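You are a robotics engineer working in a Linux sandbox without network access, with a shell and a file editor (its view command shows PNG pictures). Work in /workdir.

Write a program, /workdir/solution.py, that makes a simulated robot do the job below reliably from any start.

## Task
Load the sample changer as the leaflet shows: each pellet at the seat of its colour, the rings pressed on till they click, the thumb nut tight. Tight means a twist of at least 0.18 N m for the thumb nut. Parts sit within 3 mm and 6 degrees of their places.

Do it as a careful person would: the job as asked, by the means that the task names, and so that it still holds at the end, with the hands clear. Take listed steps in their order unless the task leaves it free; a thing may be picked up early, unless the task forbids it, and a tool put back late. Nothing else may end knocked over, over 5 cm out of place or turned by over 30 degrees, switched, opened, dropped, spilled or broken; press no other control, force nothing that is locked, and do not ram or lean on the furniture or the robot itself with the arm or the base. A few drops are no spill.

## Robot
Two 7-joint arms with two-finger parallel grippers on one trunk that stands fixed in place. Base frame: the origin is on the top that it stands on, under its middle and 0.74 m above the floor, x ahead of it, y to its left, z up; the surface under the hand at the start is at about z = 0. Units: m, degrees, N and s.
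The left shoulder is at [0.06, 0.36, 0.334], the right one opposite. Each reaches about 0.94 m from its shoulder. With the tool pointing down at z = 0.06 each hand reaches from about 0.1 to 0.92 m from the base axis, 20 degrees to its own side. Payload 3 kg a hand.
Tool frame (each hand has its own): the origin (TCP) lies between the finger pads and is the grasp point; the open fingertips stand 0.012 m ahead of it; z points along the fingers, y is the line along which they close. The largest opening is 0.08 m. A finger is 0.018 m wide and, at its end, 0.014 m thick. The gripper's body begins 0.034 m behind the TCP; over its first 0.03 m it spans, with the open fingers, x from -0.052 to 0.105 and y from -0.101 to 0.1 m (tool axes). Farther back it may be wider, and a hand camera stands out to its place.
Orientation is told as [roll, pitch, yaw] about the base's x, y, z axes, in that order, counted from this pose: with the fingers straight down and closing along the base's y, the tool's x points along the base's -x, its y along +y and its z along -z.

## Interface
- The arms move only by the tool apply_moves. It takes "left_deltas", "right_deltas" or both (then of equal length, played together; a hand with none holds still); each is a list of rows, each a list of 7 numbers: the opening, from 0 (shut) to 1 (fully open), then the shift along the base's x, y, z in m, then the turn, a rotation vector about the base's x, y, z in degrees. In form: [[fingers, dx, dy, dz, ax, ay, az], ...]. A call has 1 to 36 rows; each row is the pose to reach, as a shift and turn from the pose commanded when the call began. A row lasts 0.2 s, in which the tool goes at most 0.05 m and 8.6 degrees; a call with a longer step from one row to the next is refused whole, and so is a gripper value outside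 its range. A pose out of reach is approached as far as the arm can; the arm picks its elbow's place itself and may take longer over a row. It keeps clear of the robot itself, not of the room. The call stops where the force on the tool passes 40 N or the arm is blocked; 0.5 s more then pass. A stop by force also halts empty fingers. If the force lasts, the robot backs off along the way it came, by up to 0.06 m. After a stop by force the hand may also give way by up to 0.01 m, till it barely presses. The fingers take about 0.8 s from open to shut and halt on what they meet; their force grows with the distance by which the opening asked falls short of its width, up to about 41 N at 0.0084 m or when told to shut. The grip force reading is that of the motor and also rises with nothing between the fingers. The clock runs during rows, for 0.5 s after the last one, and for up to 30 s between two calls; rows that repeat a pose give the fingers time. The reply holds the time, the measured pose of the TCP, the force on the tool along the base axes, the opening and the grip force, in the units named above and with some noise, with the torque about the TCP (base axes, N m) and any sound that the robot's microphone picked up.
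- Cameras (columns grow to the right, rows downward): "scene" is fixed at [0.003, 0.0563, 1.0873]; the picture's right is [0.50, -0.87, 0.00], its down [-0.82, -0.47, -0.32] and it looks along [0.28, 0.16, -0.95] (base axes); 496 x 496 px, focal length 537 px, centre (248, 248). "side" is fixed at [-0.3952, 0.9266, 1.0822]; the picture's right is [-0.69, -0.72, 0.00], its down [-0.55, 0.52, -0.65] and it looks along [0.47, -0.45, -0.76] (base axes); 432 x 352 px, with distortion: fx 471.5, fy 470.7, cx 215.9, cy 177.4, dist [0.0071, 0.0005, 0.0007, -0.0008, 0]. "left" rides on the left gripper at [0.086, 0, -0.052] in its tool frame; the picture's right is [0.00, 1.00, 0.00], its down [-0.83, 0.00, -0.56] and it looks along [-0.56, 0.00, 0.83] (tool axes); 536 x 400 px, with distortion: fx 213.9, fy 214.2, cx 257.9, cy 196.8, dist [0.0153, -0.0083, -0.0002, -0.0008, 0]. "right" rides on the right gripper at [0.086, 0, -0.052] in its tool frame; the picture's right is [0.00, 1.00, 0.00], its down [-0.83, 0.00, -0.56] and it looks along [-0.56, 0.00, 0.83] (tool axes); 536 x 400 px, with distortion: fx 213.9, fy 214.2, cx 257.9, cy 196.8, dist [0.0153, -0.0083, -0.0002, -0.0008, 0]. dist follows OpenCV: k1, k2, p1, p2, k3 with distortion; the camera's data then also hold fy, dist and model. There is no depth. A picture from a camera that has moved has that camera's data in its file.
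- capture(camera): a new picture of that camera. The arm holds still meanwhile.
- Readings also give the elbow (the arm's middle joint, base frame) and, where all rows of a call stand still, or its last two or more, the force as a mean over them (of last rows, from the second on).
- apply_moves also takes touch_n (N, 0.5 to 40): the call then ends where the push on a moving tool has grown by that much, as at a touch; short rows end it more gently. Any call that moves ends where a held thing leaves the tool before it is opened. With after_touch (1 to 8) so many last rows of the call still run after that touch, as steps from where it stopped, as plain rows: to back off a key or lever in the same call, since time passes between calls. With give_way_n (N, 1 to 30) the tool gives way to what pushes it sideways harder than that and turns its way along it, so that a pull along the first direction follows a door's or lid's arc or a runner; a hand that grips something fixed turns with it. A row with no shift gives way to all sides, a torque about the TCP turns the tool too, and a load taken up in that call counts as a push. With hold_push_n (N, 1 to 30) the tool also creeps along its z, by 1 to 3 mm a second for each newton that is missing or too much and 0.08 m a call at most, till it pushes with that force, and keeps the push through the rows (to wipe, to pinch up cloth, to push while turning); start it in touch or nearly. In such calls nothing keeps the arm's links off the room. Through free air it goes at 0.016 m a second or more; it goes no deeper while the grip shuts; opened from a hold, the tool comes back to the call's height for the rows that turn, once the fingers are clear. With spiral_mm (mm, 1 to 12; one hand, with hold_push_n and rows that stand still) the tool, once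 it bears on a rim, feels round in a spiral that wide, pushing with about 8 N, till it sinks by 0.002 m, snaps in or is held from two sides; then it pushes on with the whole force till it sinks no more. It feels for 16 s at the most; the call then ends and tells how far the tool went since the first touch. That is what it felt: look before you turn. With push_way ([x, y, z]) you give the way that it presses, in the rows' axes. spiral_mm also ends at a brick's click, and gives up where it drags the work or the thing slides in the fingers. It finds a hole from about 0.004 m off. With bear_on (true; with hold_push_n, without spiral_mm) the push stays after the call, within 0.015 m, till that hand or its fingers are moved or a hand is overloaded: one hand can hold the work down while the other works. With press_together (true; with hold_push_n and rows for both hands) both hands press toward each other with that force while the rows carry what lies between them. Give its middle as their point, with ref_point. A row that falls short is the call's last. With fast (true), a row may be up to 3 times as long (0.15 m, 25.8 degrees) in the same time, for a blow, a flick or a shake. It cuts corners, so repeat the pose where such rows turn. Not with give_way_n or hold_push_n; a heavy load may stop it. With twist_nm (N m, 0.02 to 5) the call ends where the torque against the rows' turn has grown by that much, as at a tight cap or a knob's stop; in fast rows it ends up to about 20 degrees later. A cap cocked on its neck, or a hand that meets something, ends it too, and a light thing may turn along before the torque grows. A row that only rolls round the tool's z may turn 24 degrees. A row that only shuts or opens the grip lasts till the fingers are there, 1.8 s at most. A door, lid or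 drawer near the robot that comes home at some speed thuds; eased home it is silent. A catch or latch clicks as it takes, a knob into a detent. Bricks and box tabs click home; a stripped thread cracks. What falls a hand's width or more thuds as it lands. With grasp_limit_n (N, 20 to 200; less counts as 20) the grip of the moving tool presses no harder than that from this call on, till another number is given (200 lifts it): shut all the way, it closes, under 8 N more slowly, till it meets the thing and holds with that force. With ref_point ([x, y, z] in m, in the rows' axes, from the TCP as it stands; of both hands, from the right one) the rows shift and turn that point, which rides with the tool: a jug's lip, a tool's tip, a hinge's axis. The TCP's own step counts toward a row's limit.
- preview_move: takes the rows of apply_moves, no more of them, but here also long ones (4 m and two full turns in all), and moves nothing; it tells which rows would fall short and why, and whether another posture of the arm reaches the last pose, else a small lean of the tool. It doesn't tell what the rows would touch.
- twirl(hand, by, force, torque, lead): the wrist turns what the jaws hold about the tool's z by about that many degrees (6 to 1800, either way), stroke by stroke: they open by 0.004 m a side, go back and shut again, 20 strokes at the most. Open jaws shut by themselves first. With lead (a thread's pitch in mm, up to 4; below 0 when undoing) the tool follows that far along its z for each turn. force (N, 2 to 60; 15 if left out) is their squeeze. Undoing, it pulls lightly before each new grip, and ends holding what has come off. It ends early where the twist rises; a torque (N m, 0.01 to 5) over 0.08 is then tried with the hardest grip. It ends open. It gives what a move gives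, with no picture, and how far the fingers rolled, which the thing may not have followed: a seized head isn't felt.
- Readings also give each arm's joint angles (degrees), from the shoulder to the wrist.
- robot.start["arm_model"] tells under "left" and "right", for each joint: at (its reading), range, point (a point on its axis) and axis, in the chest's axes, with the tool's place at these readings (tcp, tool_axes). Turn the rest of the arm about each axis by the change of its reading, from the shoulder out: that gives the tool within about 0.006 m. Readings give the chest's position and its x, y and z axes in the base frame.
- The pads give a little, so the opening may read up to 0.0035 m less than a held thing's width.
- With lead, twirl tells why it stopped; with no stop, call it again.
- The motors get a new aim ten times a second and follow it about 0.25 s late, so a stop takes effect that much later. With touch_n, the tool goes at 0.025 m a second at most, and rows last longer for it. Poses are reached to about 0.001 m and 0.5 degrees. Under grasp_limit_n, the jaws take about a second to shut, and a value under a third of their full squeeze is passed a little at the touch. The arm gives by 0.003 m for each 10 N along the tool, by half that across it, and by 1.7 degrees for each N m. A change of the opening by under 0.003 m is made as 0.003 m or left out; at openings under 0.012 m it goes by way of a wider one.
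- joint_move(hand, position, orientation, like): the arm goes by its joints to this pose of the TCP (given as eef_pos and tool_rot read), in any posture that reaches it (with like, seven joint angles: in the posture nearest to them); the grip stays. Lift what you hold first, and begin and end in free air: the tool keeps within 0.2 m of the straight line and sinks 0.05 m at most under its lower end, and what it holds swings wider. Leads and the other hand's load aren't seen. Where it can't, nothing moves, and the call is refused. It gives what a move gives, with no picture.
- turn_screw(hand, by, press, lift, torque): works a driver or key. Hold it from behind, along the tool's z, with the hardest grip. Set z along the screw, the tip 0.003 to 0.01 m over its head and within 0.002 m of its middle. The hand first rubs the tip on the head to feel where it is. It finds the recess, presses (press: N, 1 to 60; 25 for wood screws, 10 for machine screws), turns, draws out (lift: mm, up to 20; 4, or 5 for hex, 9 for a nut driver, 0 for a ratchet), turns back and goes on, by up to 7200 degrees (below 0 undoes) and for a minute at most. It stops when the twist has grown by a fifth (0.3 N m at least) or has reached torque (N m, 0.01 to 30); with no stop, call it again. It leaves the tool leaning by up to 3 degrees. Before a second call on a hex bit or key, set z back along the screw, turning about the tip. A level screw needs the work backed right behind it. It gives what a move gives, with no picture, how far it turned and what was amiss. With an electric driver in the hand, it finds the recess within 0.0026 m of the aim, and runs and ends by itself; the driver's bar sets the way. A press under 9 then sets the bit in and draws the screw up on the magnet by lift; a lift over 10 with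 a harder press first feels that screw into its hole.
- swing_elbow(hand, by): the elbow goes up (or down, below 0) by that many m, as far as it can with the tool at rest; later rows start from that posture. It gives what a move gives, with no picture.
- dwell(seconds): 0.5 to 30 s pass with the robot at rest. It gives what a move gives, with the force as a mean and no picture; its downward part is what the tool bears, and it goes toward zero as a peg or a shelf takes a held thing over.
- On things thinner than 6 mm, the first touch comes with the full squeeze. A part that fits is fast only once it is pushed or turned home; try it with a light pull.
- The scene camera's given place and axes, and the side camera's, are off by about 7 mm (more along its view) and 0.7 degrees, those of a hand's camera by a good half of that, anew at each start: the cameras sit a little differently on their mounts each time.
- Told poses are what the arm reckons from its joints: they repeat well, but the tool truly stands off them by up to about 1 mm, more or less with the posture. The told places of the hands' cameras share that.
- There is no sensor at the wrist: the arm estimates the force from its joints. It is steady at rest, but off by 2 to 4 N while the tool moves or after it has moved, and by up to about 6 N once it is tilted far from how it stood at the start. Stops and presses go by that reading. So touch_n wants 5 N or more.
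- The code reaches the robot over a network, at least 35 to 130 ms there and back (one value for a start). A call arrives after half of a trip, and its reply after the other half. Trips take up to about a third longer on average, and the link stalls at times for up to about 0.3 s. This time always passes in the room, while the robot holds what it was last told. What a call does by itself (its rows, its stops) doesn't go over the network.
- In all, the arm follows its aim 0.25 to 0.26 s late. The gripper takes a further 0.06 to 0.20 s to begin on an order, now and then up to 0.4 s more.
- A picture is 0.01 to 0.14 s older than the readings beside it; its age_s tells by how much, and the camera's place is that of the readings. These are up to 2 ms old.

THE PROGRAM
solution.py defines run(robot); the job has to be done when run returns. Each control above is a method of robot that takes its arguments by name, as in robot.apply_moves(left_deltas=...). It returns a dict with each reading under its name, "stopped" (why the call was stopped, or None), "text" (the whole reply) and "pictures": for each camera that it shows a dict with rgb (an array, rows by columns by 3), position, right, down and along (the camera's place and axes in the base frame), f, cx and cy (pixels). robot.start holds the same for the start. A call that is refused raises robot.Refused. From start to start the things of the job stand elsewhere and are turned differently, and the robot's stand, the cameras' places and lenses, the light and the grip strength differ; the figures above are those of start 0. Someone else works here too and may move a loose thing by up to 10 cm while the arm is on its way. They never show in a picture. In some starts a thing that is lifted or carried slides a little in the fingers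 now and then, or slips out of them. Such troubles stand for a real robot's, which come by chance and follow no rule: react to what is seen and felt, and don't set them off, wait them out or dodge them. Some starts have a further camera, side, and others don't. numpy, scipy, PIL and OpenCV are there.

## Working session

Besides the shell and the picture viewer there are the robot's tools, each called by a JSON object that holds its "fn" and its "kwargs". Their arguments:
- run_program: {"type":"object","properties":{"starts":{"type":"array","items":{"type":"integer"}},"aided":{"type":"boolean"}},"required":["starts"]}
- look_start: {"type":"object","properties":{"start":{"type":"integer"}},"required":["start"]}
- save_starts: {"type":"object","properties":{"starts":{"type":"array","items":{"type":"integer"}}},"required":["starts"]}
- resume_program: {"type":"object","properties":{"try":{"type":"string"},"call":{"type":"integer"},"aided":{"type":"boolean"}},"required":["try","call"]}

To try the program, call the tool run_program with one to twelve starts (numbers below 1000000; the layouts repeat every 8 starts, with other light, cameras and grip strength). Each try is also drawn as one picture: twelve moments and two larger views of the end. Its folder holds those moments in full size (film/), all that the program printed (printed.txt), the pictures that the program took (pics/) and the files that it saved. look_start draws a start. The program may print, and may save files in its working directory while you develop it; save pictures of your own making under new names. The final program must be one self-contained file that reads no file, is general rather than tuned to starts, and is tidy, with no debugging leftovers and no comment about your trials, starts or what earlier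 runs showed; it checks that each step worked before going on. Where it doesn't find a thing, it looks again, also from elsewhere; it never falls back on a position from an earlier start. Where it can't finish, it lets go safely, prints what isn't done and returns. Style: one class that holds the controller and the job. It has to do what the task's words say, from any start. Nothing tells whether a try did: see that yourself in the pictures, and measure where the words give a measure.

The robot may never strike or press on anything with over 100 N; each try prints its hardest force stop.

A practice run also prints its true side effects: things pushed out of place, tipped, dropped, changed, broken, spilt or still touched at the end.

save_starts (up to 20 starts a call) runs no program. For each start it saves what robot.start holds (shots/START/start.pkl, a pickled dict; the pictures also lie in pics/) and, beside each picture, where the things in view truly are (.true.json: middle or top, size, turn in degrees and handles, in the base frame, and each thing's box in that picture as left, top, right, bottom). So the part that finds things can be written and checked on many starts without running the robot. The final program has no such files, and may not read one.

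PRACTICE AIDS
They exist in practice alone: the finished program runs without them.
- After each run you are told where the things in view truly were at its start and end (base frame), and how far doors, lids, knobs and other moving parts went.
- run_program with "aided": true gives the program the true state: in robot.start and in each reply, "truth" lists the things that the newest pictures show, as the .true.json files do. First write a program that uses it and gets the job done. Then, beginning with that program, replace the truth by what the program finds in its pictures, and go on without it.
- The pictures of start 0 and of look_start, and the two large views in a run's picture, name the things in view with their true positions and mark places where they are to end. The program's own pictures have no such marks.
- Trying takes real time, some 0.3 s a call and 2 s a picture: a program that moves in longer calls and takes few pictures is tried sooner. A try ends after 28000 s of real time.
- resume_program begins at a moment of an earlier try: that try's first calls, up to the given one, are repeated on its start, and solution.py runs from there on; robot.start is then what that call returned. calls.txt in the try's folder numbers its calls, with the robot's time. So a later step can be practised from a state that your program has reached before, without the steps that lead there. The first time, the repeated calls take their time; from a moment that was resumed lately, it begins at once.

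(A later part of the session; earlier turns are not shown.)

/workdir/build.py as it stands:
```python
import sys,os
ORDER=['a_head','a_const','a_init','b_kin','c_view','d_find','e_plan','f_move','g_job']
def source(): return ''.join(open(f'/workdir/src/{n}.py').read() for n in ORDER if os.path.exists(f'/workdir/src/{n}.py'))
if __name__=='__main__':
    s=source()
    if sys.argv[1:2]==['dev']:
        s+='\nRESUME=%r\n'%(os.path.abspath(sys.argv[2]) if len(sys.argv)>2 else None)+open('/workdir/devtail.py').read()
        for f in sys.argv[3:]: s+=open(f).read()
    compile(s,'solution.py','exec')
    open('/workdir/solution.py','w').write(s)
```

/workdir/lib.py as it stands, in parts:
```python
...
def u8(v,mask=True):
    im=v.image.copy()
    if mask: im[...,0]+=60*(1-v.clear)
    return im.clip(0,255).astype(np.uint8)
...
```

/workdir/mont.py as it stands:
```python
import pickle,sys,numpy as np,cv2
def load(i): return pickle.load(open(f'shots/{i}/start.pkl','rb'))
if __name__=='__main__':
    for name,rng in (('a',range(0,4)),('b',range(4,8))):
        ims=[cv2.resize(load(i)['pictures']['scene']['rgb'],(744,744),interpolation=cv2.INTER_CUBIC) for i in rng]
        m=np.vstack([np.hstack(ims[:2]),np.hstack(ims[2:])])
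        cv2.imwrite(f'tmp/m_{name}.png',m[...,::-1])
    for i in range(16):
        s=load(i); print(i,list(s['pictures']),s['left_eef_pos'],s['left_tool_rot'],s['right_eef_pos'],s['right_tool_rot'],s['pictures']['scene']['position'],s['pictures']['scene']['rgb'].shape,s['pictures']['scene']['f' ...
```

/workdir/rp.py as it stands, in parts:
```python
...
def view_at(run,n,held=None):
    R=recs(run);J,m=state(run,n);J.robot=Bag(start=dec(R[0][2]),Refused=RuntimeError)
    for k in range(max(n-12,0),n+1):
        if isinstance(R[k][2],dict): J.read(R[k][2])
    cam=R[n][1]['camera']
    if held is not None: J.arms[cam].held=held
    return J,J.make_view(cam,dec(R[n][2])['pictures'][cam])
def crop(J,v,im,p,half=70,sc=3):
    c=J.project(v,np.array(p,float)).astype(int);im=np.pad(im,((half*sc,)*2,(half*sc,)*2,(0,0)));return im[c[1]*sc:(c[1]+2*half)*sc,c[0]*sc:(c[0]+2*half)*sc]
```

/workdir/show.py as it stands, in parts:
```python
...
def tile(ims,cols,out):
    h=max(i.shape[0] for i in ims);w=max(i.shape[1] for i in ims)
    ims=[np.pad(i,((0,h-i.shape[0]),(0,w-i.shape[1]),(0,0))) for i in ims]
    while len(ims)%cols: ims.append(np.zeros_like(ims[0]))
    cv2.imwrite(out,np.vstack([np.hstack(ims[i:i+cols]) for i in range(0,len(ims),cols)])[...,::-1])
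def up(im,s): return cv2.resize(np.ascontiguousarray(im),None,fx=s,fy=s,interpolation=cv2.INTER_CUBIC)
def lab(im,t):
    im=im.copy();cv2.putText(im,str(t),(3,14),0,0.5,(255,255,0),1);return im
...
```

{"fn": "run_program", "kwargs": {"starts": [103,104,107,106,108,109,105]}}

```text
start 103: the program ran to its end; ended at 998 s after 550 calls; force stops 0; side effects: none; picture: runs/019_start103/film.png
truly, at the start (base frame, m): sample changer middle [0.348, 0.199, 0.046], turned -141.0 degrees; sample cup middle [0.255, 0.374, 0.01], turned -160.0 degrees; blue pellet middle [0.513, 0.342, 0.012], turned -151.0 degrees; sample cup middle [0.41, 0.447, 0.01], turned -167.0 degrees; red pellet middle [0.658, 0.433, 0.012], turned -151.0 degrees; sample cup middle [0.362, 0.541, 0.01], turned -122.0 degrees; green pellet middle [0.46, 0.321, 0.012], turned -151.0 degrees; sample cup middle [0.531, 0.533, 0.01], turned -110.0 degrees; yellow pellet middle [0.613, 0.398, 0.012], turned -151.0 degrees; sample cup middle [0.598, 0.591, 0.01], turned -100.0 degrees; purple pellet middle [0.559, 0.377, 0.012], turned -151.0 degrees; white spacer middle [0.218, 0.14, 0.017], turned -150.0 degrees; dust cover middle [0.268, -0.038, 0.009], turned -135.0 degrees; snap ring middle [0.148, 0.251, 0.008], turned 173.0 degrees; snap ring middle [0.16, 0.105, 0.008], turned 113.0 degrees; snap ring middle [0.128, 0.007, 0.008], turned 143.0 degrees
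truly, at the end (base frame, m): sample changer middle [0.348, 0.199, 0.046], turned -141.0 degrees; sample cup middle [0.31, 0.247, 0.04], turned -159.0 degrees; blue pellet middle [0.31, 0.246, 0.052], turned 11.0 degrees; sample cup middle [0.291, 0.178, 0.04], turned -82.0 degrees; red pellet middle [0.291, 0.178, 0.052], turned -98.0 degrees; sample cup middle [0.351, 0.139, 0.04], turned 174.0 degrees; green pellet middle [0.351, 0.139, 0.052], turned 161.0 degrees; sample cup middle [0.407, 0.184, 0.04], turned -165.0 degrees; yellow pellet middle [0.406, 0.184, 0.052], turned -169.0 degrees; sample cup middle [0.382, 0.251, 0.04], turned -179.0 degrees; purple pellet middle [0.382, 0.251, 0.052], turned -38.0 degrees; white spacer middle [0.348, 0.2, 0.047], turned -159.0 degrees; dust cover middle [0.348, 0.2, 0.073], turned -130.0 degrees; snap ring middle [0.407, 0.184, 0.052], turned 154.0 degrees; snap ring middle [0.31, 0.247, 0.052], turned 118.0 degrees; snap ring middle [0.382, 0.251, 0.052], turned 54.0 degrees
The sample changer is loaded and the thumb nut is tight.
calls 550 real 1305 cpu 74

start 104: the program ran to its end; ended at 1100 s after 597 calls; force stops 0; side effects: none; picture: runs/019_start104/film.png
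truly, at the start (base frame, m): sample changer middle [0.237, 0.25, 0.046], turned -103.0 degrees; sample cup middle [0.214, 0.411, 0.01], turned -94.0 degrees; blue pellet middle [0.404, 0.387, 0.012], turned -91.0 degrees; sample cup middle [0.136, 0.476, 0.01], turned -80.0 degrees; red pellet middle [0.397, 0.558, 0.012], turned -91.0 degrees; sample cup middle [0.295, 0.576, 0.01], turned -92.0 degrees; green pellet middle [0.395, 0.33, 0.012], turned -91.0 degrees; sample cup middle [0.336, 0.642, 0.01], turned -117.0 degrees; yellow pellet middle [0.405, 0.501, 0.012], turned -91.0 degrees; sample cup middle [0.243, 0.707, 0.01], turned -108.0 degrees; purple pellet middle [0.396, 0.444, 0.012], turned -91.0 degrees; white spacer middle [0.416, 0.149, 0.017], turned -103.0 degrees; dust cover middle [0.425, -0.055, 0.009], turned -74.0 degrees; snap ring middle [0.088, 0.202, 0.008], turned 167.0 degrees; snap ring middle [0.26, -0.012, 0.008], turned -179.0 degrees; snap ring middle [0.085, 0.046, 0.008], turned 169.0 degrees
truly, at the end (base frame, m): sample changer middle [0.237, 0.25, 0.046], turned -103.0 degrees; sample cup middle [0.178, 0.263, 0.04], turned -174.0 degrees; blue pellet middle [0.178, 0.263, 0.052], turned -8.0 degrees; sample cup middle [0.232, 0.311, 0.04], turned -90.0 degrees; red pellet middle [0.206, 0.197, 0.052], turned -40.0 degrees; sample cup middle [0.205, 0.197, 0.04], turned -140.0 degrees; green pellet middle [0.277, 0.204, 0.052], turned -98.0 degrees; sample cup middle [0.277, 0.204, 0.04], turned 66.0 degrees; yellow pellet middle [0.293, 0.274, 0.052], turned 37.0 degrees; sample cup middle [0.293, 0.274, 0.04], turned -36.0 degrees; purple pellet middle [0.232, 0.31, 0.052], turned 160.0 degrees; white spacer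 middle [0.237, 0.25, 0.047], turned -96.0 degrees; dust cover middle [0.237, 0.25, 0.073], turned -24.0 degrees; snap ring middle [0.178, 0.263, 0.052], turned -133.0 degrees; snap ring middle [0.293, 0.274, 0.052], turned 177.0 degrees; snap ring middle [0.205, 0.197, 0.052], turned 161.0 degrees
The sample changer is loaded and the thumb nut is tight.
calls 597 real 1420 cpu 71

start 107: the program ran to its end; ended at 2107 s after 1345 calls; force stops 0; side effects: none; picture: runs/019_start107/film.png
truly, at the start (base frame, m): sample changer middle [0.348, 0.215, 0.046], turned -120.0 degrees; sample cup middle [0.28, 0.397, 0.01], turned -170.0 degrees; blue pellet middle [0.537, 0.409, 0.012], turned -142.0 degrees; sample cup middle [0.368, 0.418, 0.01], turned -110.0 degrees; red pellet middle [0.667, 0.52, 0.012], turned -142.0 degrees; sample cup middle [0.427, 0.513, 0.01], turned -105.0 degrees; green pellet middle [0.487, 0.38, 0.012], turned -142.0 degrees; sample cup middle [0.479, 0.578, 0.01], turned -146.0 degrees; yellow pellet middle [0.627, 0.478, 0.012], turned -142.0 degrees; sample cup middle [0.557, 0.664, 0.01], turned -112.0 degrees; purple pellet middle [0.577, 0.45, 0.012], turned -142.0 degrees; white spacer middle [0.301, 0.054, 0.017], turned -119.0 degrees; dust cover middle [0.244, -0.068, 0.009], turned -134.0 degrees; snap ring middle [0.202, 0.324, 0.008], turned 155.0 degrees; snap ring middle [0.186, 0.132, 0.008], turned 100.0 degrees; snap ring middle [0.008, 0.15, 0.008], turned 147.0 degrees
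truly, at the end (base frame, m): sample changer middle [0.348, 0.215, 0.046], turned -119.0 degrees; sample cup middle [0.295, 0.245, 0.04], turned -178.0 degrees; blue pellet middle [0.295, 0.245, 0.052], turned -11.0 degrees; sample cup middle [0.36, 0.275, 0.04], turned -155.0 degrees; red pellet middle [0.303, 0.174, 0.052], turned -137.0 degrees; sample cup middle [0.303, 0.174, 0.04], turned 138.0 degrees; green pellet middle [0.373, 0.16, 0.052], turned -177.0 degrees; sample cup middle [0.373, 0.159, 0.04], turned 134.0 degrees; yellow pellet middle [0.409, 0.223, 0.052], turned 163.0 degrees; sample cup middle [0.409, 0.223, 0.04], turned -174.0 degrees; purple pellet middle [0.36, 0.275, 0.052], turned -133.0 degrees; white spacer middle [0.301, 0.054, 0.017], turned -119.0 degrees; dust cover middle [0.244, -0.068, 0.009], turned -134.0 degrees; snap ring middle [0.415, 0.224, 0.054], turned 169.0 degrees; snap ring middle [0.36, 0.275, 0.052], turned 103.0 degrees; snap ring middle [0.295, 0.245, 0.052], turned -33.0 degrees
Setback: the ring doesn't show in its place.
Setback: the ring didn't get down to its place.
Setback: the ring didn't get down to its place.
Setback: the ring didn't get down to its place.
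Setback: the ring didn't get down to its place.
Setback: the ring didn't get down to its place.
Setback: the ring didn't get down to its place.
Setback: no ring is to be seen.
Setback: no ring is to be seen.
Setback: no ring is to be seen.
Setback: no ring is to be seen.
Setback: no ring is to be seen.
Setback: no ring is to be seen.
Setback: no ring is to be seen.
Setback: no ring is to be seen.
Setback: no ring is to be seen.
Setback: no ring is to be seen.
Setback: no ring is to be seen.
Setback: no ring is to be seen.
Giving up: too many setbacks. Not done: 1 x ring, 1 x spacer, 1 x cover, 1 x nut, tightening the nut.
calls 1345 real 1953 cpu 266

start 106: the program ran to its end; ended at 1073 s after 551 calls; force stops 1, the hardest at 40 N; side effects: none; picture: runs/019_start106/film.png
truly, at the start (base frame, m): sample changer middle [0.345, 0.223, 0.046], turned -144.0 degrees; sample cup middle [0.279, 0.385, 0.01], turned -133.0 degrees; blue pellet middle [0.555, 0.409, 0.012], turned -142.0 degrees; sample cup middle [0.351, 0.442, 0.01], turned -100.0 degrees; red pellet middle [0.685, 0.52, 0.012], turned -142.0 degrees; sample cup middle [0.458, 0.541, 0.01], turned -124.0 degrees; green pellet middle [0.505, 0.38, 0.012], turned -142.0 degrees; sample cup middle [0.469, 0.46, 0.01], turned -114.0 degrees; yellow pellet middle [0.645, 0.479, 0.012], turned -142.0 degrees; sample cup middle [0.548, 0.665, 0.01], turned -141.0 degrees; purple pellet middle [0.595, 0.45, 0.012], turned -142.0 degrees; white spacer middle [0.283, 0.095, 0.017], turned -148.0 degrees; dust cover middle [0.176, -0.028, 0.009], turned -135.0 degrees; snap ring middle [0.148, 0.212, 0.008], turned 163.0 degrees; snap ring middle [0.228, 0.133, 0.008],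 turned 149.0 degrees; snap ring middle [0.096, 0.124, 0.008], turned 114.0 degrees
truly, at the end (base frame, m): sample changer middle [0.345, 0.224, 0.046], turned -144.0 degrees; sample cup middle [0.309, 0.273, 0.04], turned -145.0 degrees; blue pellet middle [0.308, 0.272, 0.052], turned -13.0 degrees; sample cup middle [0.38, 0.273, 0.04], turned -150.0 degrees; red pellet middle [0.287, 0.205, 0.052], turned -24.0 degrees; sample cup middle [0.345, 0.164, 0.04], turned -167.0 degrees; green pellet middle [0.345, 0.164, 0.052], turned 177.0 degrees; sample cup middle [0.403, 0.206, 0.04], turned -161.0 degrees; yellow pellet middle [0.403, 0.206, 0.052], turned 133.0 degrees; sample cup middle [0.287, 0.205, 0.04], turned -2.0 degrees; purple pellet middle [0.38, 0.273, 0.052], turned 176.0 degrees; white spacer middle [0.345, 0.224, 0.047], turned -148.0 degrees; dust cover middle [0.345, 0.224, 0.073], turned -142.0 degrees; snap ring middle [0.345, 0.164, 0.052], turned 133.0 degrees; snap ring middle [0.309, 0.273, 0.052], turned 134.0 degrees; snap ring middle [0.403, 0.206, 0.052], turned 85.0 degrees
The sample changer is loaded and the thumb nut is tight.
calls 551 real 1299 cpu 76

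start 108: the program ran to its end; ended at 1168 s after 617 calls; force stops 0; side effects: none; picture: runs/019_start108/film.png
truly, at the start (base frame, m): sample changer middle [0.348, 0.238, 0.046], turned -139.0 degrees; sample cup middle [0.324, 0.447, 0.01], turned -103.0 degrees; blue pellet middle [0.55, 0.386, 0.012], turned -129.0 degrees; sample cup middle [0.435, 0.411, 0.01], turned -136.0 degrees; red pellet middle [0.652, 0.523, 0.012], turned -129.0 degrees; sample cup middle [0.418, 0.55, 0.01], turned -113.0 degrees; green pellet middle [0.508, 0.346, 0.012], turned -129.0 degrees; sample cup middle [0.5, 0.589, 0.01], turned -120.0 degrees; yellow pellet middle [0.622, 0.474, 0.012], turned -129.0 degrees; sample cup middle [0.604, 0.604, 0.01], turned -123.0 degrees; purple pellet middle [0.58, 0.435, 0.012], turned -129.0 degrees; white spacer middle [0.264, 0.087, 0.017], turned -128.0 degrees; dust cover middle [0.18, -0.031, 0.009], turned -138.0 degrees; snap ring middle [0.134, 0.221, 0.008], turned 154.0 degrees; snap ring middle [0.228, 0.156, 0.008], turned 127.0 degrees; snap ring middle [0.042, 0.201, 0.008], turned 149.0 degrees
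truly, at the end (base frame, m): sample changer middle [0.348, 0.239, 0.046], turned -139.0 degrees; sample cup middle [0.292, 0.215, 0.04], turned -146.0 degrees; blue pellet middle [0.309, 0.285, 0.052], turned 3.0 degrees; sample cup middle [0.38, 0.291, 0.04], turned -156.0 degrees; red pellet middle [0.291, 0.215, 0.052], turned -48.0 degrees; sample cup middle [0.407, 0.224, 0.04], turned -167.0 degrees; green pellet middle [0.353, 0.178, 0.052], turned -138.0 degrees; sample cup middle [0.309, 0.285, 0.04], turned 16.0 degrees; yellow pellet middle [0.407, 0.225, 0.052], turned 174.0 degrees; sample cup middle [0.353, 0.178, 0.04], turned 132.0 degrees; purple pellet middle [0.379, 0.291, 0.052], turned -180.0 degrees; white spacer middle [0.349, 0.239, 0.047], turned -129.0 degrees; dust cover middle [0.348, 0.239, 0.073], turned -144.0 degrees; snap ring middle [0.309, 0.285, 0.052], turned 115.0 degrees; snap ring middle [0.38, 0.291, 0.052], turned 107.0 degrees; snap ring middle [0.353, 0.178, 0.052], turned 99.0 degrees
Setback: the pellet wasn't caught.
Setback: the pellet isn't where it was seen.
The sample changer is loaded and the thumb nut is tight.
calls 617 real 1400 cpu 87

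start 109: the program ran to its end; ended at 1078 s after 576 calls; force stops 0; side effects: none; picture: runs/019_start109/film.png
truly, at the start (base frame, m): sample changer middle [0.335, -0.251, 0.046], turned -47.0 degrees; sample cup middle [0.149, -0.243, 0.01], turned -61.0 degrees; blue pellet middle [0.206, 0.034, 0.012], turned -27.0 degrees; sample cup middle [0.099, -0.168, 0.01], turned -22.0 degrees; red pellet middle [0.05, 0.105, 0.012], turned -27.0 degrees; sample cup middle [0.088, -0.058, 0.01], turned -13.0 degrees; green pellet middle [0.254, 0.001, 0.012], turned -27.0 degrees; sample cup middle [-0.014, -0.136, 0.01], turned -18.0 degrees; yellow pellet middle [0.105, 0.086, 0.012], turned -27.0 degrees; sample cup middle [-0.072, -0.08, 0.01], turned -75.0 degrees; purple pellet middle [0.152, 0.053, 0.012], turned -27.0 degrees; white spacer middle [0.524, -0.278, 0.017], turned -67.0 degrees; dust cover middle [0.61, -0.383, 0.009], turned -43.0 degrees; snap ring middle [0.463, -0.342, 0.008], turned -148.0 degrees; snap ring middle [0.323, -0.455, 0.008], turned -109.0 degrees; snap ring middle [0.426, -0.489, 0.008], turned -123.0 degrees
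truly, at the end (base frame, m): sample changer middle [0.335, -0.251, 0.046], turned -47.0 degrees; sample cup middle [0.347, -0.191, 0.04], turned -21.0 degrees; blue pellet middle [0.291, -0.291, 0.052], turned -19.0 degrees; sample cup middle [0.396, -0.244, 0.04], turned 6.0 degrees; red pellet middle [0.361, -0.306, 0.052], turned 91.0 degrees; sample cup middle [0.282, -0.22, 0.04], turned 136.0 degrees; green pellet middle [0.395, -0.244, 0.052], turned -26.0 degrees; yellow pellet middle [0.347, -0.19, 0.052], turned 35.0 degrees; sample cup middle [0.291, -0.292, 0.04], turned 26.0 degrees; purple pellet middle [0.282, -0.22, 0.052], turned -23.0 degrees; white spacer middle [0.335, -0.251, 0.047], turned -78.0 degrees; dust cover middle [0.335, -0.25, 0.073], turned -63.0 degrees; snap ring middle [0.396, -0.244, 0.052], turned -132.0 degrees; snap ring middle [0.291, -0.292, 0.052], turned -66.0 degrees; snap ring middle [0.347, -0.191, 0.052], turned -129.0 degrees; snap ring middle [0.282, -0.22, 0.052], turned 115.0 degrees
The sample changer is loaded and the thumb nut is tight.
calls 576 real 1263 cpu 80

start 105: the program ran to its end; ended at 1120 s after 618 calls; force stops 0; side effects: none; picture: runs/019_start105/film.png
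truly, at the start (base frame, m): sample changer middle [0.3, -0.263, 0.046], turned -59.0 degrees; sample cup middle [0.135, -0.211, 0.01], turned -50.0 degrees; blue pellet middle [0.262, 0.008, 0.012], turned -43.0 degrees; sample cup middle [0.136, -0.039, 0.01], turned -31.0 degrees; red pellet middle [0.131, 0.118, 0.012], turned -43.0 degrees; sample cup middle [0.076, -0.122, 0.01], turned -68.0 degrees; green pellet middle [0.298, -0.037, 0.012], turned -43.0 degrees; sample cup middle [0.024, -0.193, 0.01], turned -48.0 degrees; yellow pellet middle [0.178, 0.085, 0.012], turned -43.0 degrees; sample cup middle [-0.055, -0.071, 0.01], turned -56.0 degrees; purple pellet middle [0.214, 0.04, 0.012], turned -43.0 degrees; white spacer middle [0.457, -0.324, 0.017], turned -50.0 degrees; dust cover middle [0.601, -0.368, 0.009], turned -36.0 degrees; snap ring middle [0.332, -0.446, 0.008], turned -132.0 degrees; snap ring middle [0.433, -0.453, 0.008], turned -155.0 degrees; snap ring middle [0.467, -0.554, 0.008], turned -157.0 degrees
truly, at the end (base frame, m): sample changer middle [0.3, -0.263, 0.046], turned -59.0 degrees; sample cup middle [0.314, -0.323, 0.04], turned -37.0 degrees; blue pellet middle [0.248, -0.294, 0.052], turned -161.0 degrees; sample cup middle [0.255, -0.223, 0.04], turned 9.0 degrees; red pellet middle [0.314, -0.323, 0.052], turned 47.0 degrees; sample cup middle [0.248, -0.294, 0.04], turned -58.0 degrees; green pellet middle [0.36, -0.269, 0.052], turned -49.0 degrees; sample cup middle [0.361, -0.269, 0.04], turned -48.0 degrees; yellow pellet middle [0.324, -0.208, 0.052], turned 178.0 degrees; sample cup middle [0.324, -0.207, 0.04], turned 99.0 degrees; purple pellet middle [0.255, -0.223, 0.052], turned -50.0 degrees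; white spacer middle [0.3, -0.264, 0.047], turned -59.0 degrees; dust cover middle [0.3, -0.264, 0.073], turned -159.0 degrees; snap ring middle [0.248, -0.294, 0.052], turned 105.0 degrees; snap ring middle [0.255, -0.223, 0.052], turned 60.0 degrees; snap ring middle [0.361, -0.269, 0.052], turned -90.0 degrees
Setback: the cup slipped out of the fingers.
Setback: the ring isn't where it was seen.
Setback: the nut slipped out of the fingers.
The sample changer is loaded and the thumb nut is tight.
calls 618 real 1393 cpu 85
```

```bash
cd /workdir; f=runs/019_start107/log.txt; n=$(grep -n "show in its place" $f | head -1 | cut -d: -f1); grep -n "^ = choose\|^!" $f | sed -n 10,22p | cut -c1-250; sed -n "$((n-75)),$((n))p" $f | grep -v joint | cut -c1-260 | head -60
```

```text
416: = choose (pellet, (2)) -> (left, {kind=pellet colour=blue foot=[0.537  0.4084 0.006 ] score=0.2224 missed=0 error=0.001572}, [ 0.      0.     -0.0175  0.    ], 2) cpu0.3
450: = choose (ring, (0, 1, 2, 3, 4)) -> (right, {kind=ring colour=black foot=[0.1859 0.1308 0.    ] score=0.2778 missed=0 error=0.003081}, [ 0.     0.    -0.016  0.   ], 1) cpu1.3
491: = choose (ring, (0, 2, 3, 4)) -> (right, {kind=ring colour=black foot=[0.1707 0.0431 0.    ] score=0.2659 missed=0 error=0.001594}, [ 0.     0.    -0.016  0.   ], 4) cpu1.0
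526: = choose (ring, (0, 2, 3)) -> (left, {kind=ring colour=black foot=[-0.067   0.0602  0.    ] score=0.1393 missed=0 error=0.01057}, [-0.0047  0.     -0.0181  0.5236], 3) cpu3.7
576: = choose (ring, (0, 2)) -> (right, {kind=ring colour=black foot=[0.2022 0.3241 0.    ] score=0.1087 missed=0 error=0.001578}, [-0.009   0.     -0.0156  0.5236], 0) cpu3.5
624:! inspect the ring doesn't show in its place
625:! place the ring doesn't show in its place
627: = choose (ring, (0, 2)) -> (right, {kind=ring colour=black foot=[0.0065 0.1504 0.    ] score=0.2138 missed=0 error=0.002437}, [ 0.0047  0.     -0.0174 -0.2618], 0) cpu3.8
659:! place the ring didn't get down to its place
667:! place the ring didn't get down to its place
675:! place the ring didn't get down to its place
689: = choose (ring, (0, 2)) -> (right, {kind=ring colour=black foot=[0.1621 0.0955 0.    ] score=0.2 missed=0 error=0.003}, [ 0.     0.    -0.016  0.   ], 0) cpu0.5
710:! place the ring didn't get down to its place
   #375 t557 r1.6 apply l n1 g0.00 d[0. 0. 0.]  -> [-71.5  59.6  16.9] [  0.4 -30.2 -60.4] F[-1.9 -1.7  1.9] w0.0417  
   #376 t558 r1.2 apply l n4 g0.00 d[-13.   24.1  48.4]  -> [-83.9  83.8  65.4] [  0.4 -30.2 -60.4] F[-2.  -2.9 -0.6] w0.0417  
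> place (left)
 = route (left, arr(16, 7)) -> None cpu0.8
 = measure_grip (view386, {kind=ring colour=black grip=[-0.0042  0.     -0.0175  0.5236] site=3 tries=1}) -> ([-0.0043  0.0003 -0.0176  0.525 ], 0.7692) cpu0.1
 = fit_changer (view386, [0.3472 0.2153 0.1161 0.    ]) -> ([0.3474 0.215  0.1129 0.0002], 0.9789) cpu0.0
   #387 t581 r1.9 apply l n1 g0.00 d[  0.3  -0.  -22.8] {'touch_n': 8} -> [304.9 169.7  83.3] [  0.1 -29.9 120. ] F[ 1.   0.1 -0.8] w0.0417  
   #388 t583 r1.5 apply l n5 g0.00 d[  0.3  -0.1 -12.4] {'touch_n': 8} -> [305.7 169.3  70.9] [ -0.2 -30.3 120.2] F[1.2 0.3 0.5] w0.0417  
   #389 t586 r3.8 apply l n12 g0.00 d[  0.   0. -14.] {'touch_n': 8} -> [305.6 169.1  62.6] [ -0.2 -30.3 120.2] F[0.7 1.5 4.3] w0.0417 STOP stopped in row 10 (left hand): the force on the tool changed by as much as was asked; the commanded pose now lies on the
   #390 t588 r4.1 apply l n14 g0.00 d[  0.   0. -20.] {'touch_n': 32} -> [305.2 169.2  58.5] [  0.  -30.8 120.2] F[0.7 0.3 5.1] w0.0417 STOP stopped in row 10 (left hand): the force on the tool changed by as much as was asked; the commanded pose now lies on th
   #391 t589 r1.1 apply l n1 g0.00 d[0. 0. 2.]  -> [305.1 169.2  59.6] [  0.  -30.7 120.2] F[0.7 0.4 0. ] w0.0417  
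   #392 t590 r0.8 apply l n1 g0.62 d[0. 0. 0.]  -> [305.3 169.1  59.8] [  0.  -30.7 120.2] F[1.4 0.  1. ] w0.0499  
   #393 t591 r0.7 apply l n4 g0.62 d[ 0.   0.  45.9]  -> [305.  169.4 105.7] [  0.  -30.7 120.2] F[0.2 1.9 0.1] w0.0499  
 = fit_changer (view395, [0.3474 0.215  0.1129 0.    ]) -> ([0.3473 0.2151 0.1138 0.0005], 1) cpu0.0
 = fit_part ((view395), ring) -> ([0.3023 0.1739 0.0439], 0.9157) cpu0.0
 = fit_part ((view395), ring) -> ([0.3023 0.1739 0.0439], 0.9152) cpu0.0
 = fit_part ((view395), ring) -> ([0.3023 0.1738 0.048 ], 0.2376) cpu0.0
 = inspect (left, ring) -> [0.3023 0.1739 0.0439] cpu0.1
state 395
 = choose (ring, (0, 2)) -> (right, {kind=ring colour=black foot=[0.2022 0.3241 0.    ] score=0.1087 missed=0 error=0.001578}, [-0.009   0.     -0.0156  0.5236], 0) cpu3.5
> take (right, {kind=ring colour=black foot=[0.2022 0.3241 0.    ] score=0.1087 missed=0 error=0.001578}, [-0.009   0.     -0.0156  0.5236], 0)
   #396 t597 r2.4 apply r n1 g0.70 d[0. 0. 0.]  -> [ 212.7 -313.1  406.6] [  0.    0.  135.4] F[ 2.8  0.7 -0.5] w0.0562  
> make_way (right, arr(2, 7))
 = take_stock (view404) right {'cup': 0, 'pellet': 0, 'ring': 2, 'spacer': 1, 'cover': 1, 'nut': 1}
 = fit_part ((view404), ring) -> ([ 0.2021  0.324  -0.0005], 0.9792) cpu0.0
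   #405 t612 r1.5 apply r n1 g0.70 d[-13.4  -0.4 -23.7] {'touch_n': 8} -> [216.5 323.2  41.2] [  -0.3  -29.9 -179.6] F[0.8 0.3 0.2] w0.0562  
   #406 t614 r1.7 apply r n10 g0.70 d[-14.3   0.6 -23.9] {'touch_n': 8} -> [202.1 324.8  17.8] [  -0.3  -29.9 -179.6] F[1.6 0.2 2.5] w0.0562  
 = fit_part ((view408), ring) -> ([ 0.2022  0.3238 -0.0005], 0.8203) cpu0.0
   #409 t617 r1.3 apply r n1 g0.00 d[0. 0. 0.]  -> [202.4 324.8  18.1] [  -0.3  -29.9 -179.6] F[1.5 0.1 2.7] w0.0417  
   #410 t618 r1.8 apply r n4 g0.00 d[27.2 -0.7 47. ]  -> [229.7 323.5  65. ] [  -0.3  -30.  -179.7] F[0.9 1.  0.4] w0.0417  
> place (right)
 = measure_grip (view414, {kind=ring colour=black grip=[-0.0091  0.     -0.0162  0.5236] site=0 tries=1}) -> ([-0.0071  0.     -0.0197  0.6136], 0.8059) cpu0.1
 = fit_changer (view414, [0.3473 0.2151 0.1138 0.    ]) -> ([0.3474 0.215  0.1168 0.0002], 0.9487) cpu0.0
 = measure_grip (view417, {kind=ring colour=black grip=[-0.0071  0.     -0.0197  0.6136] site=0 tries=1}) -> ([-0.0071  0.     -0.0197  0.6133], 0.8068) cpu0.1
 = fit_changer (view417, [0.3474 0.215  0.1168 0.    ]) -> ([0.3475 0.2152 0.1182 0.0001], 0.9348) cpu0.0
   #418 t626 r1.5 apply r n1 g0.00 d[  0.3   0.2 -23.2] {'touch_n': 8} -> [413.2 223.1  86.3] [  -0.4  -35.  -169.7] F[ 1.2 -0.9  0.7] w0.0417  
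   #419 t628 r1.5 apply r n5 g0.00 d[  0.2   0.2 -12.5] {'touch_n': 8} -> [413.8 223.   73. ] [  -0.4  -35.1 -169.8] F[1.8 0.7 0.6] w0.0417  
   #420 t630 r2.6 apply r n12 g0.00 d[  0.    0.  -13.3] {'touch_n': 8} -> [414.  223.9  67.4] [  -0.3  -35.1 -169.8] F[ 1.6 -0.3  0.4] w0.0417 STOP stopped in row 10 (right hand): the force on the tool changed by as much as was asked; the commanded pose now l
   #421 t634 r4.6 apply r n14 g0.00 d[  0.   0. -20.] {'touch_n': 32} -> [417.4 224.7  61.2] [  -0.1  -34.8 -170.1] F[-0.3 -7.5 29.9] w0.0413  
   #422 t634 r1.1 apply r n1 g0.00 d[0. 0. 2.]  -> [417.4 224.7  61.1] [  -0.2  -34.8 -170. ] F[ 2.6 -5.1 25.4] w0.0413  
   #423 t637 r2.7 apply r n1 g0.62 d[0. 0. 0.]  -> [417.1 224.7  61.7] [  -0.2  -34.8 -170. ] F[ 1.5 -0.1  0.8] w0.0503  
   #424 t638 r0.8 apply r n4 g0.62 d[ 0.   0.  47.6]  -> [414.  223.5  96.7] [  -0.3  -35.2 -169.9] F[ 2.2  0.5 -0.1] w0.0503  
   #425 t639 r0.4 apply r n1 g0.62 d[ 3.1  1.2 12.6]  -> [417.3 224.9 109.6] [  -0.3  -35.3 -169.9] F[ 1.3  0.1 -1.4] w0.0503  
 = fit_changer (view427, [0.3475 0.2152 0.1182 0.    ]) -> ([0.3474 0.2151 0.1195 0.0001], 0.8006) cpu0.0
 = fit_part ((view427), ring) -> ([0.408  0.2221 0.0436], 0.2124) cpu0.0
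 = fit_part ((view427), ring) -> ([0.408  0.2223 0.0451], 0.2327) cpu0.0
 = fit_part ((view427), ring) -> ([0.408  0.2221 0.0482], 0.2592) cpu0.0
 = fit_changer (view431, [0.3474 0.2151 0.1195 0.    ]) -> ([ 0.3474  0.2154  0.1177 -0.    ], 1) cpu0.0
 = fit_part ((view431), ring) -> ([0.4082 0.2226 0.0453], 0.3076) cpu0.0
 = fit_part ((view431), ring) -> ([0.4081 0.2224 0.0459], 0.3008) cpu0.0
 = fit_part ((view431), ring) -> ([0.408  0.2224 0.0473], 0.3359) cpu0.0
 = fit_changer (view434, [0.3474 0.2154 0.1177 0.    ]) -> ([0.3475 0.2153 0.1175 0.0001], 1) cpu0.0
 = fit_part ((view434), ring) -> ([0.4082 0.2226 0.0448], 0.3137) cpu0.0
 = fit_part ((view434), ring) -> ([0.4081 0.2226 0.0451], 0.2975) cpu0.0
 = fit_part ((view434), ring) -> ([0.408  0.2224 0.0462], 0.2257) cpu0.0
! inspect the ring doesn't show in its place
```

```bash
cd /workdir; cat rp.py lib.py | head -90
```

```text
"""replay helpers"""
from lib import *
import re,os
def records(run):
    out=[]
    with open(f'/workdir/runs/{run}/rec.pkl','rb') as f:
        while True:
            try: out.append(pickle.load(f))
            except EOFError: return out
def dec(o):
    if not isinstance(o,dict): return o
    o=dict(o);o['pictures']={k:dict(p,rgb=cv2.imdecode(p['rgb'],1)) for k,p in o.get('pictures',{}).items()};return o
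def state(run,n):
    ns=sorted(int(re.findall(r'state(\d+)',f)[0]) for f in glob.glob(f'/workdir/runs/{run}/state*.pkl'))
    m=max([k for k in ns if k<=n] or [ns[0]])
    J=SampleChangerJob.__new__(SampleChangerJob);vars(J).update(pickle.load(open(f'/workdir/runs/{run}/state{m}.pkl','rb')))
    return J,m
_R={}
def recs(run):
    if run not in _R: _R.clear();_R[run]=records(run)
    return _R[run]
def view_at(run,n,held=None):
    R=recs(run);J,m=state(run,n);J.robot=Bag(start=dec(R[0][2]),Refused=RuntimeError)
    for k in range(max(n-12,0),n+1):
        if isinstance(R[k][2],dict): J.read(R[k][2])
    cam=R[n][1]['camera']
    if held is not None: J.arms[cam].held=held
    return J,J.make_view(cam,dec(R[n][2])['pictures'][cam])
def crop(J,v,im,p,half=70,sc=3):
    c=J.project(v,np.array(p,float)).astype(int);im=np.pad(im,((half*sc,)*2,(half*sc,)*2,(0,0)));return im[c[1]*sc:(c[1]+2*half)*sc,c[0]*sc:(c[0]+2*half)*sc]
import sys;sys.path.insert(0,'/workdir')
import build,pickle,time,json,glob
open('/workdir/tmp/cur.py','w').write(build.source())
exec(compile(build.source(),'/workdir/tmp/cur.py','exec'))
from show import tile,up,lab
from mont import load
from truth import truth
np.set_printoptions(suppress=True,linewidth=200,precision=4)
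RUNS=[48,1,2,3,12,29,14,15]
def job(i):
    return SampleChangerJob(Bag(start=load(i),Refused=RuntimeError))
def start_views(J): return [J.make_view(n,p) for n,p in J.robot.start['pictures'].items()]
def log_views(J,run):
    out=[]
    for l in pickle.load(open(f'/workdir/runs/{run}/log.pkl','rb')):
        J.read(l['state']);v=J.make_view(l['cam'],l['pic']);v.tag=l['tag'];out.append(v)
    return out
def u8(v,mask=True):
    im=v.image.copy()
    if mask: im[...,0]+=60*(1-v.clear)
    return im.clip(0,255).astype(np.uint8)
def line(J,v,im,P,col,sc=1,closed=False):
    P=np.array(P,float)
    uv=J.project(v,P)
    for a,b in zip(uv[:-1],uv[1:]):
        if min(a.min(),b.min())>-50 and abs(a-b).max()<150: cv2.line(im,tuple(int(x) for x in((a+.5)*sc-.5)*16),tuple(int(x) for x in((b+.5)*sc-.5)*16),col,1,cv2.LINE_AA,4)
def poly(P,n=30):
    P=np.array(P,float);return np.vstack([np.linspace(a,b,n) for a,b in zip(P,np.roll(P,-1,0))])
def draw_room(J,v,im):
    T=J.table;a,b=np.array(TABLE_SIZE)/2
    line(J,v,im,poly([T.centre+T.axes@[x,y,0] for x,y in((a,b),(a,-b),(-a,-b),(-a,b))]),(255,0,0))
    if J.leaflet:
        L=J.leaflet;w,d,h=LEAFLET_SIZE
        line(J,v,im,poly([L.foot+L.axes@p for p in([0,w/2,0],[0,-w/2,0],[d,-w/2,h],[d,w/2,h])]),(0,200,0))
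def draw_parts(J,v,im,D,sc=1):
    for p in D:
        P,_=J.part_outline(p.kind,v.pos-p.foot)
        for x in J.project(v,P+p.foot): cv2.circle(im,tuple(int(a) for a in((x+.5)*sc-.5)*16),8,(255,0,0),-1,cv2.LINE_AA,4)
        x=(J.project(v,p.foot+[0,0,.01])*sc).astype(int);cv2.putText(im,'%s %.2f'%(p.kind[:3],p.score),(int(x[0])+10,int(x[1])),0,.4,(255,255,0),1)
```

```bash
cd /workdir; rm -f tmp/a.png; cat > vw.py <<'E'
from rp import *
run=sys.argv[1];ims=[]
half=int(os.environ.get('H',80));sc=int(os.environ.get('S',3))
for a in sys.argv[2:]:
    n=int(a.split(':')[0]);J,v=view_at(run,n)
    im=up(u8(v,False),sc)
    if ':' in a: p=[float(x) for x in a.split(':')[1].split(',')]
    else: p=v.tool_pos+v.tool_rot[:,2]*.015
    ims.append(lab(crop(J,v,im,p,half,sc).copy(),str(n)))
cv2.imwrite('tmp/a.png',tile(ims,int(os.environ.get('C',3)))[...,::-1])
E
python vw.py 019_start107 408 414 417 427:.408,.222,.05 431:.408,.222,.05 434:.408,.222,.05; ls tmp/a.png; grep -n "def " show.py
```

```text
2:def tile(ims,cols,out):
7:def up(im,s): return cv2.resize(np.ascontiguousarray(im),None,fx=s,fy=s,interpolation=cv2.INTER_CUBIC)
8:def lab(im,t):
10:def scatter(x,y,c=None,t='',w=420,h=300):Traceback (most recent call last):
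  File "/workdir/vw.py", line 10, in <module>
    cv2.imwrite('tmp/a.png',tile(ims,int(os.environ.get('C',3)))[...,::-1])
                            ~~~~^^^^^^^^^^^^^^^^^^^^^^^^^^^^^^^^
TypeError: tile() missing 1 required positional argument: 'out'
ls: cannot access 'tmp/a.png': No such file or directory
```

```bash
cd /workdir; sed -i "s#^cv2.imwrite.*#tile(ims,int(os.environ.get('C',3)),'tmp/a.png')#" vw.py; python vw.py 019_start107 408 414 417 427:.408,.222,.05 431:.408,.222,.05 434:.408,.222,.05; ls tmp/a.png
```

```text
tmp/a.png
```

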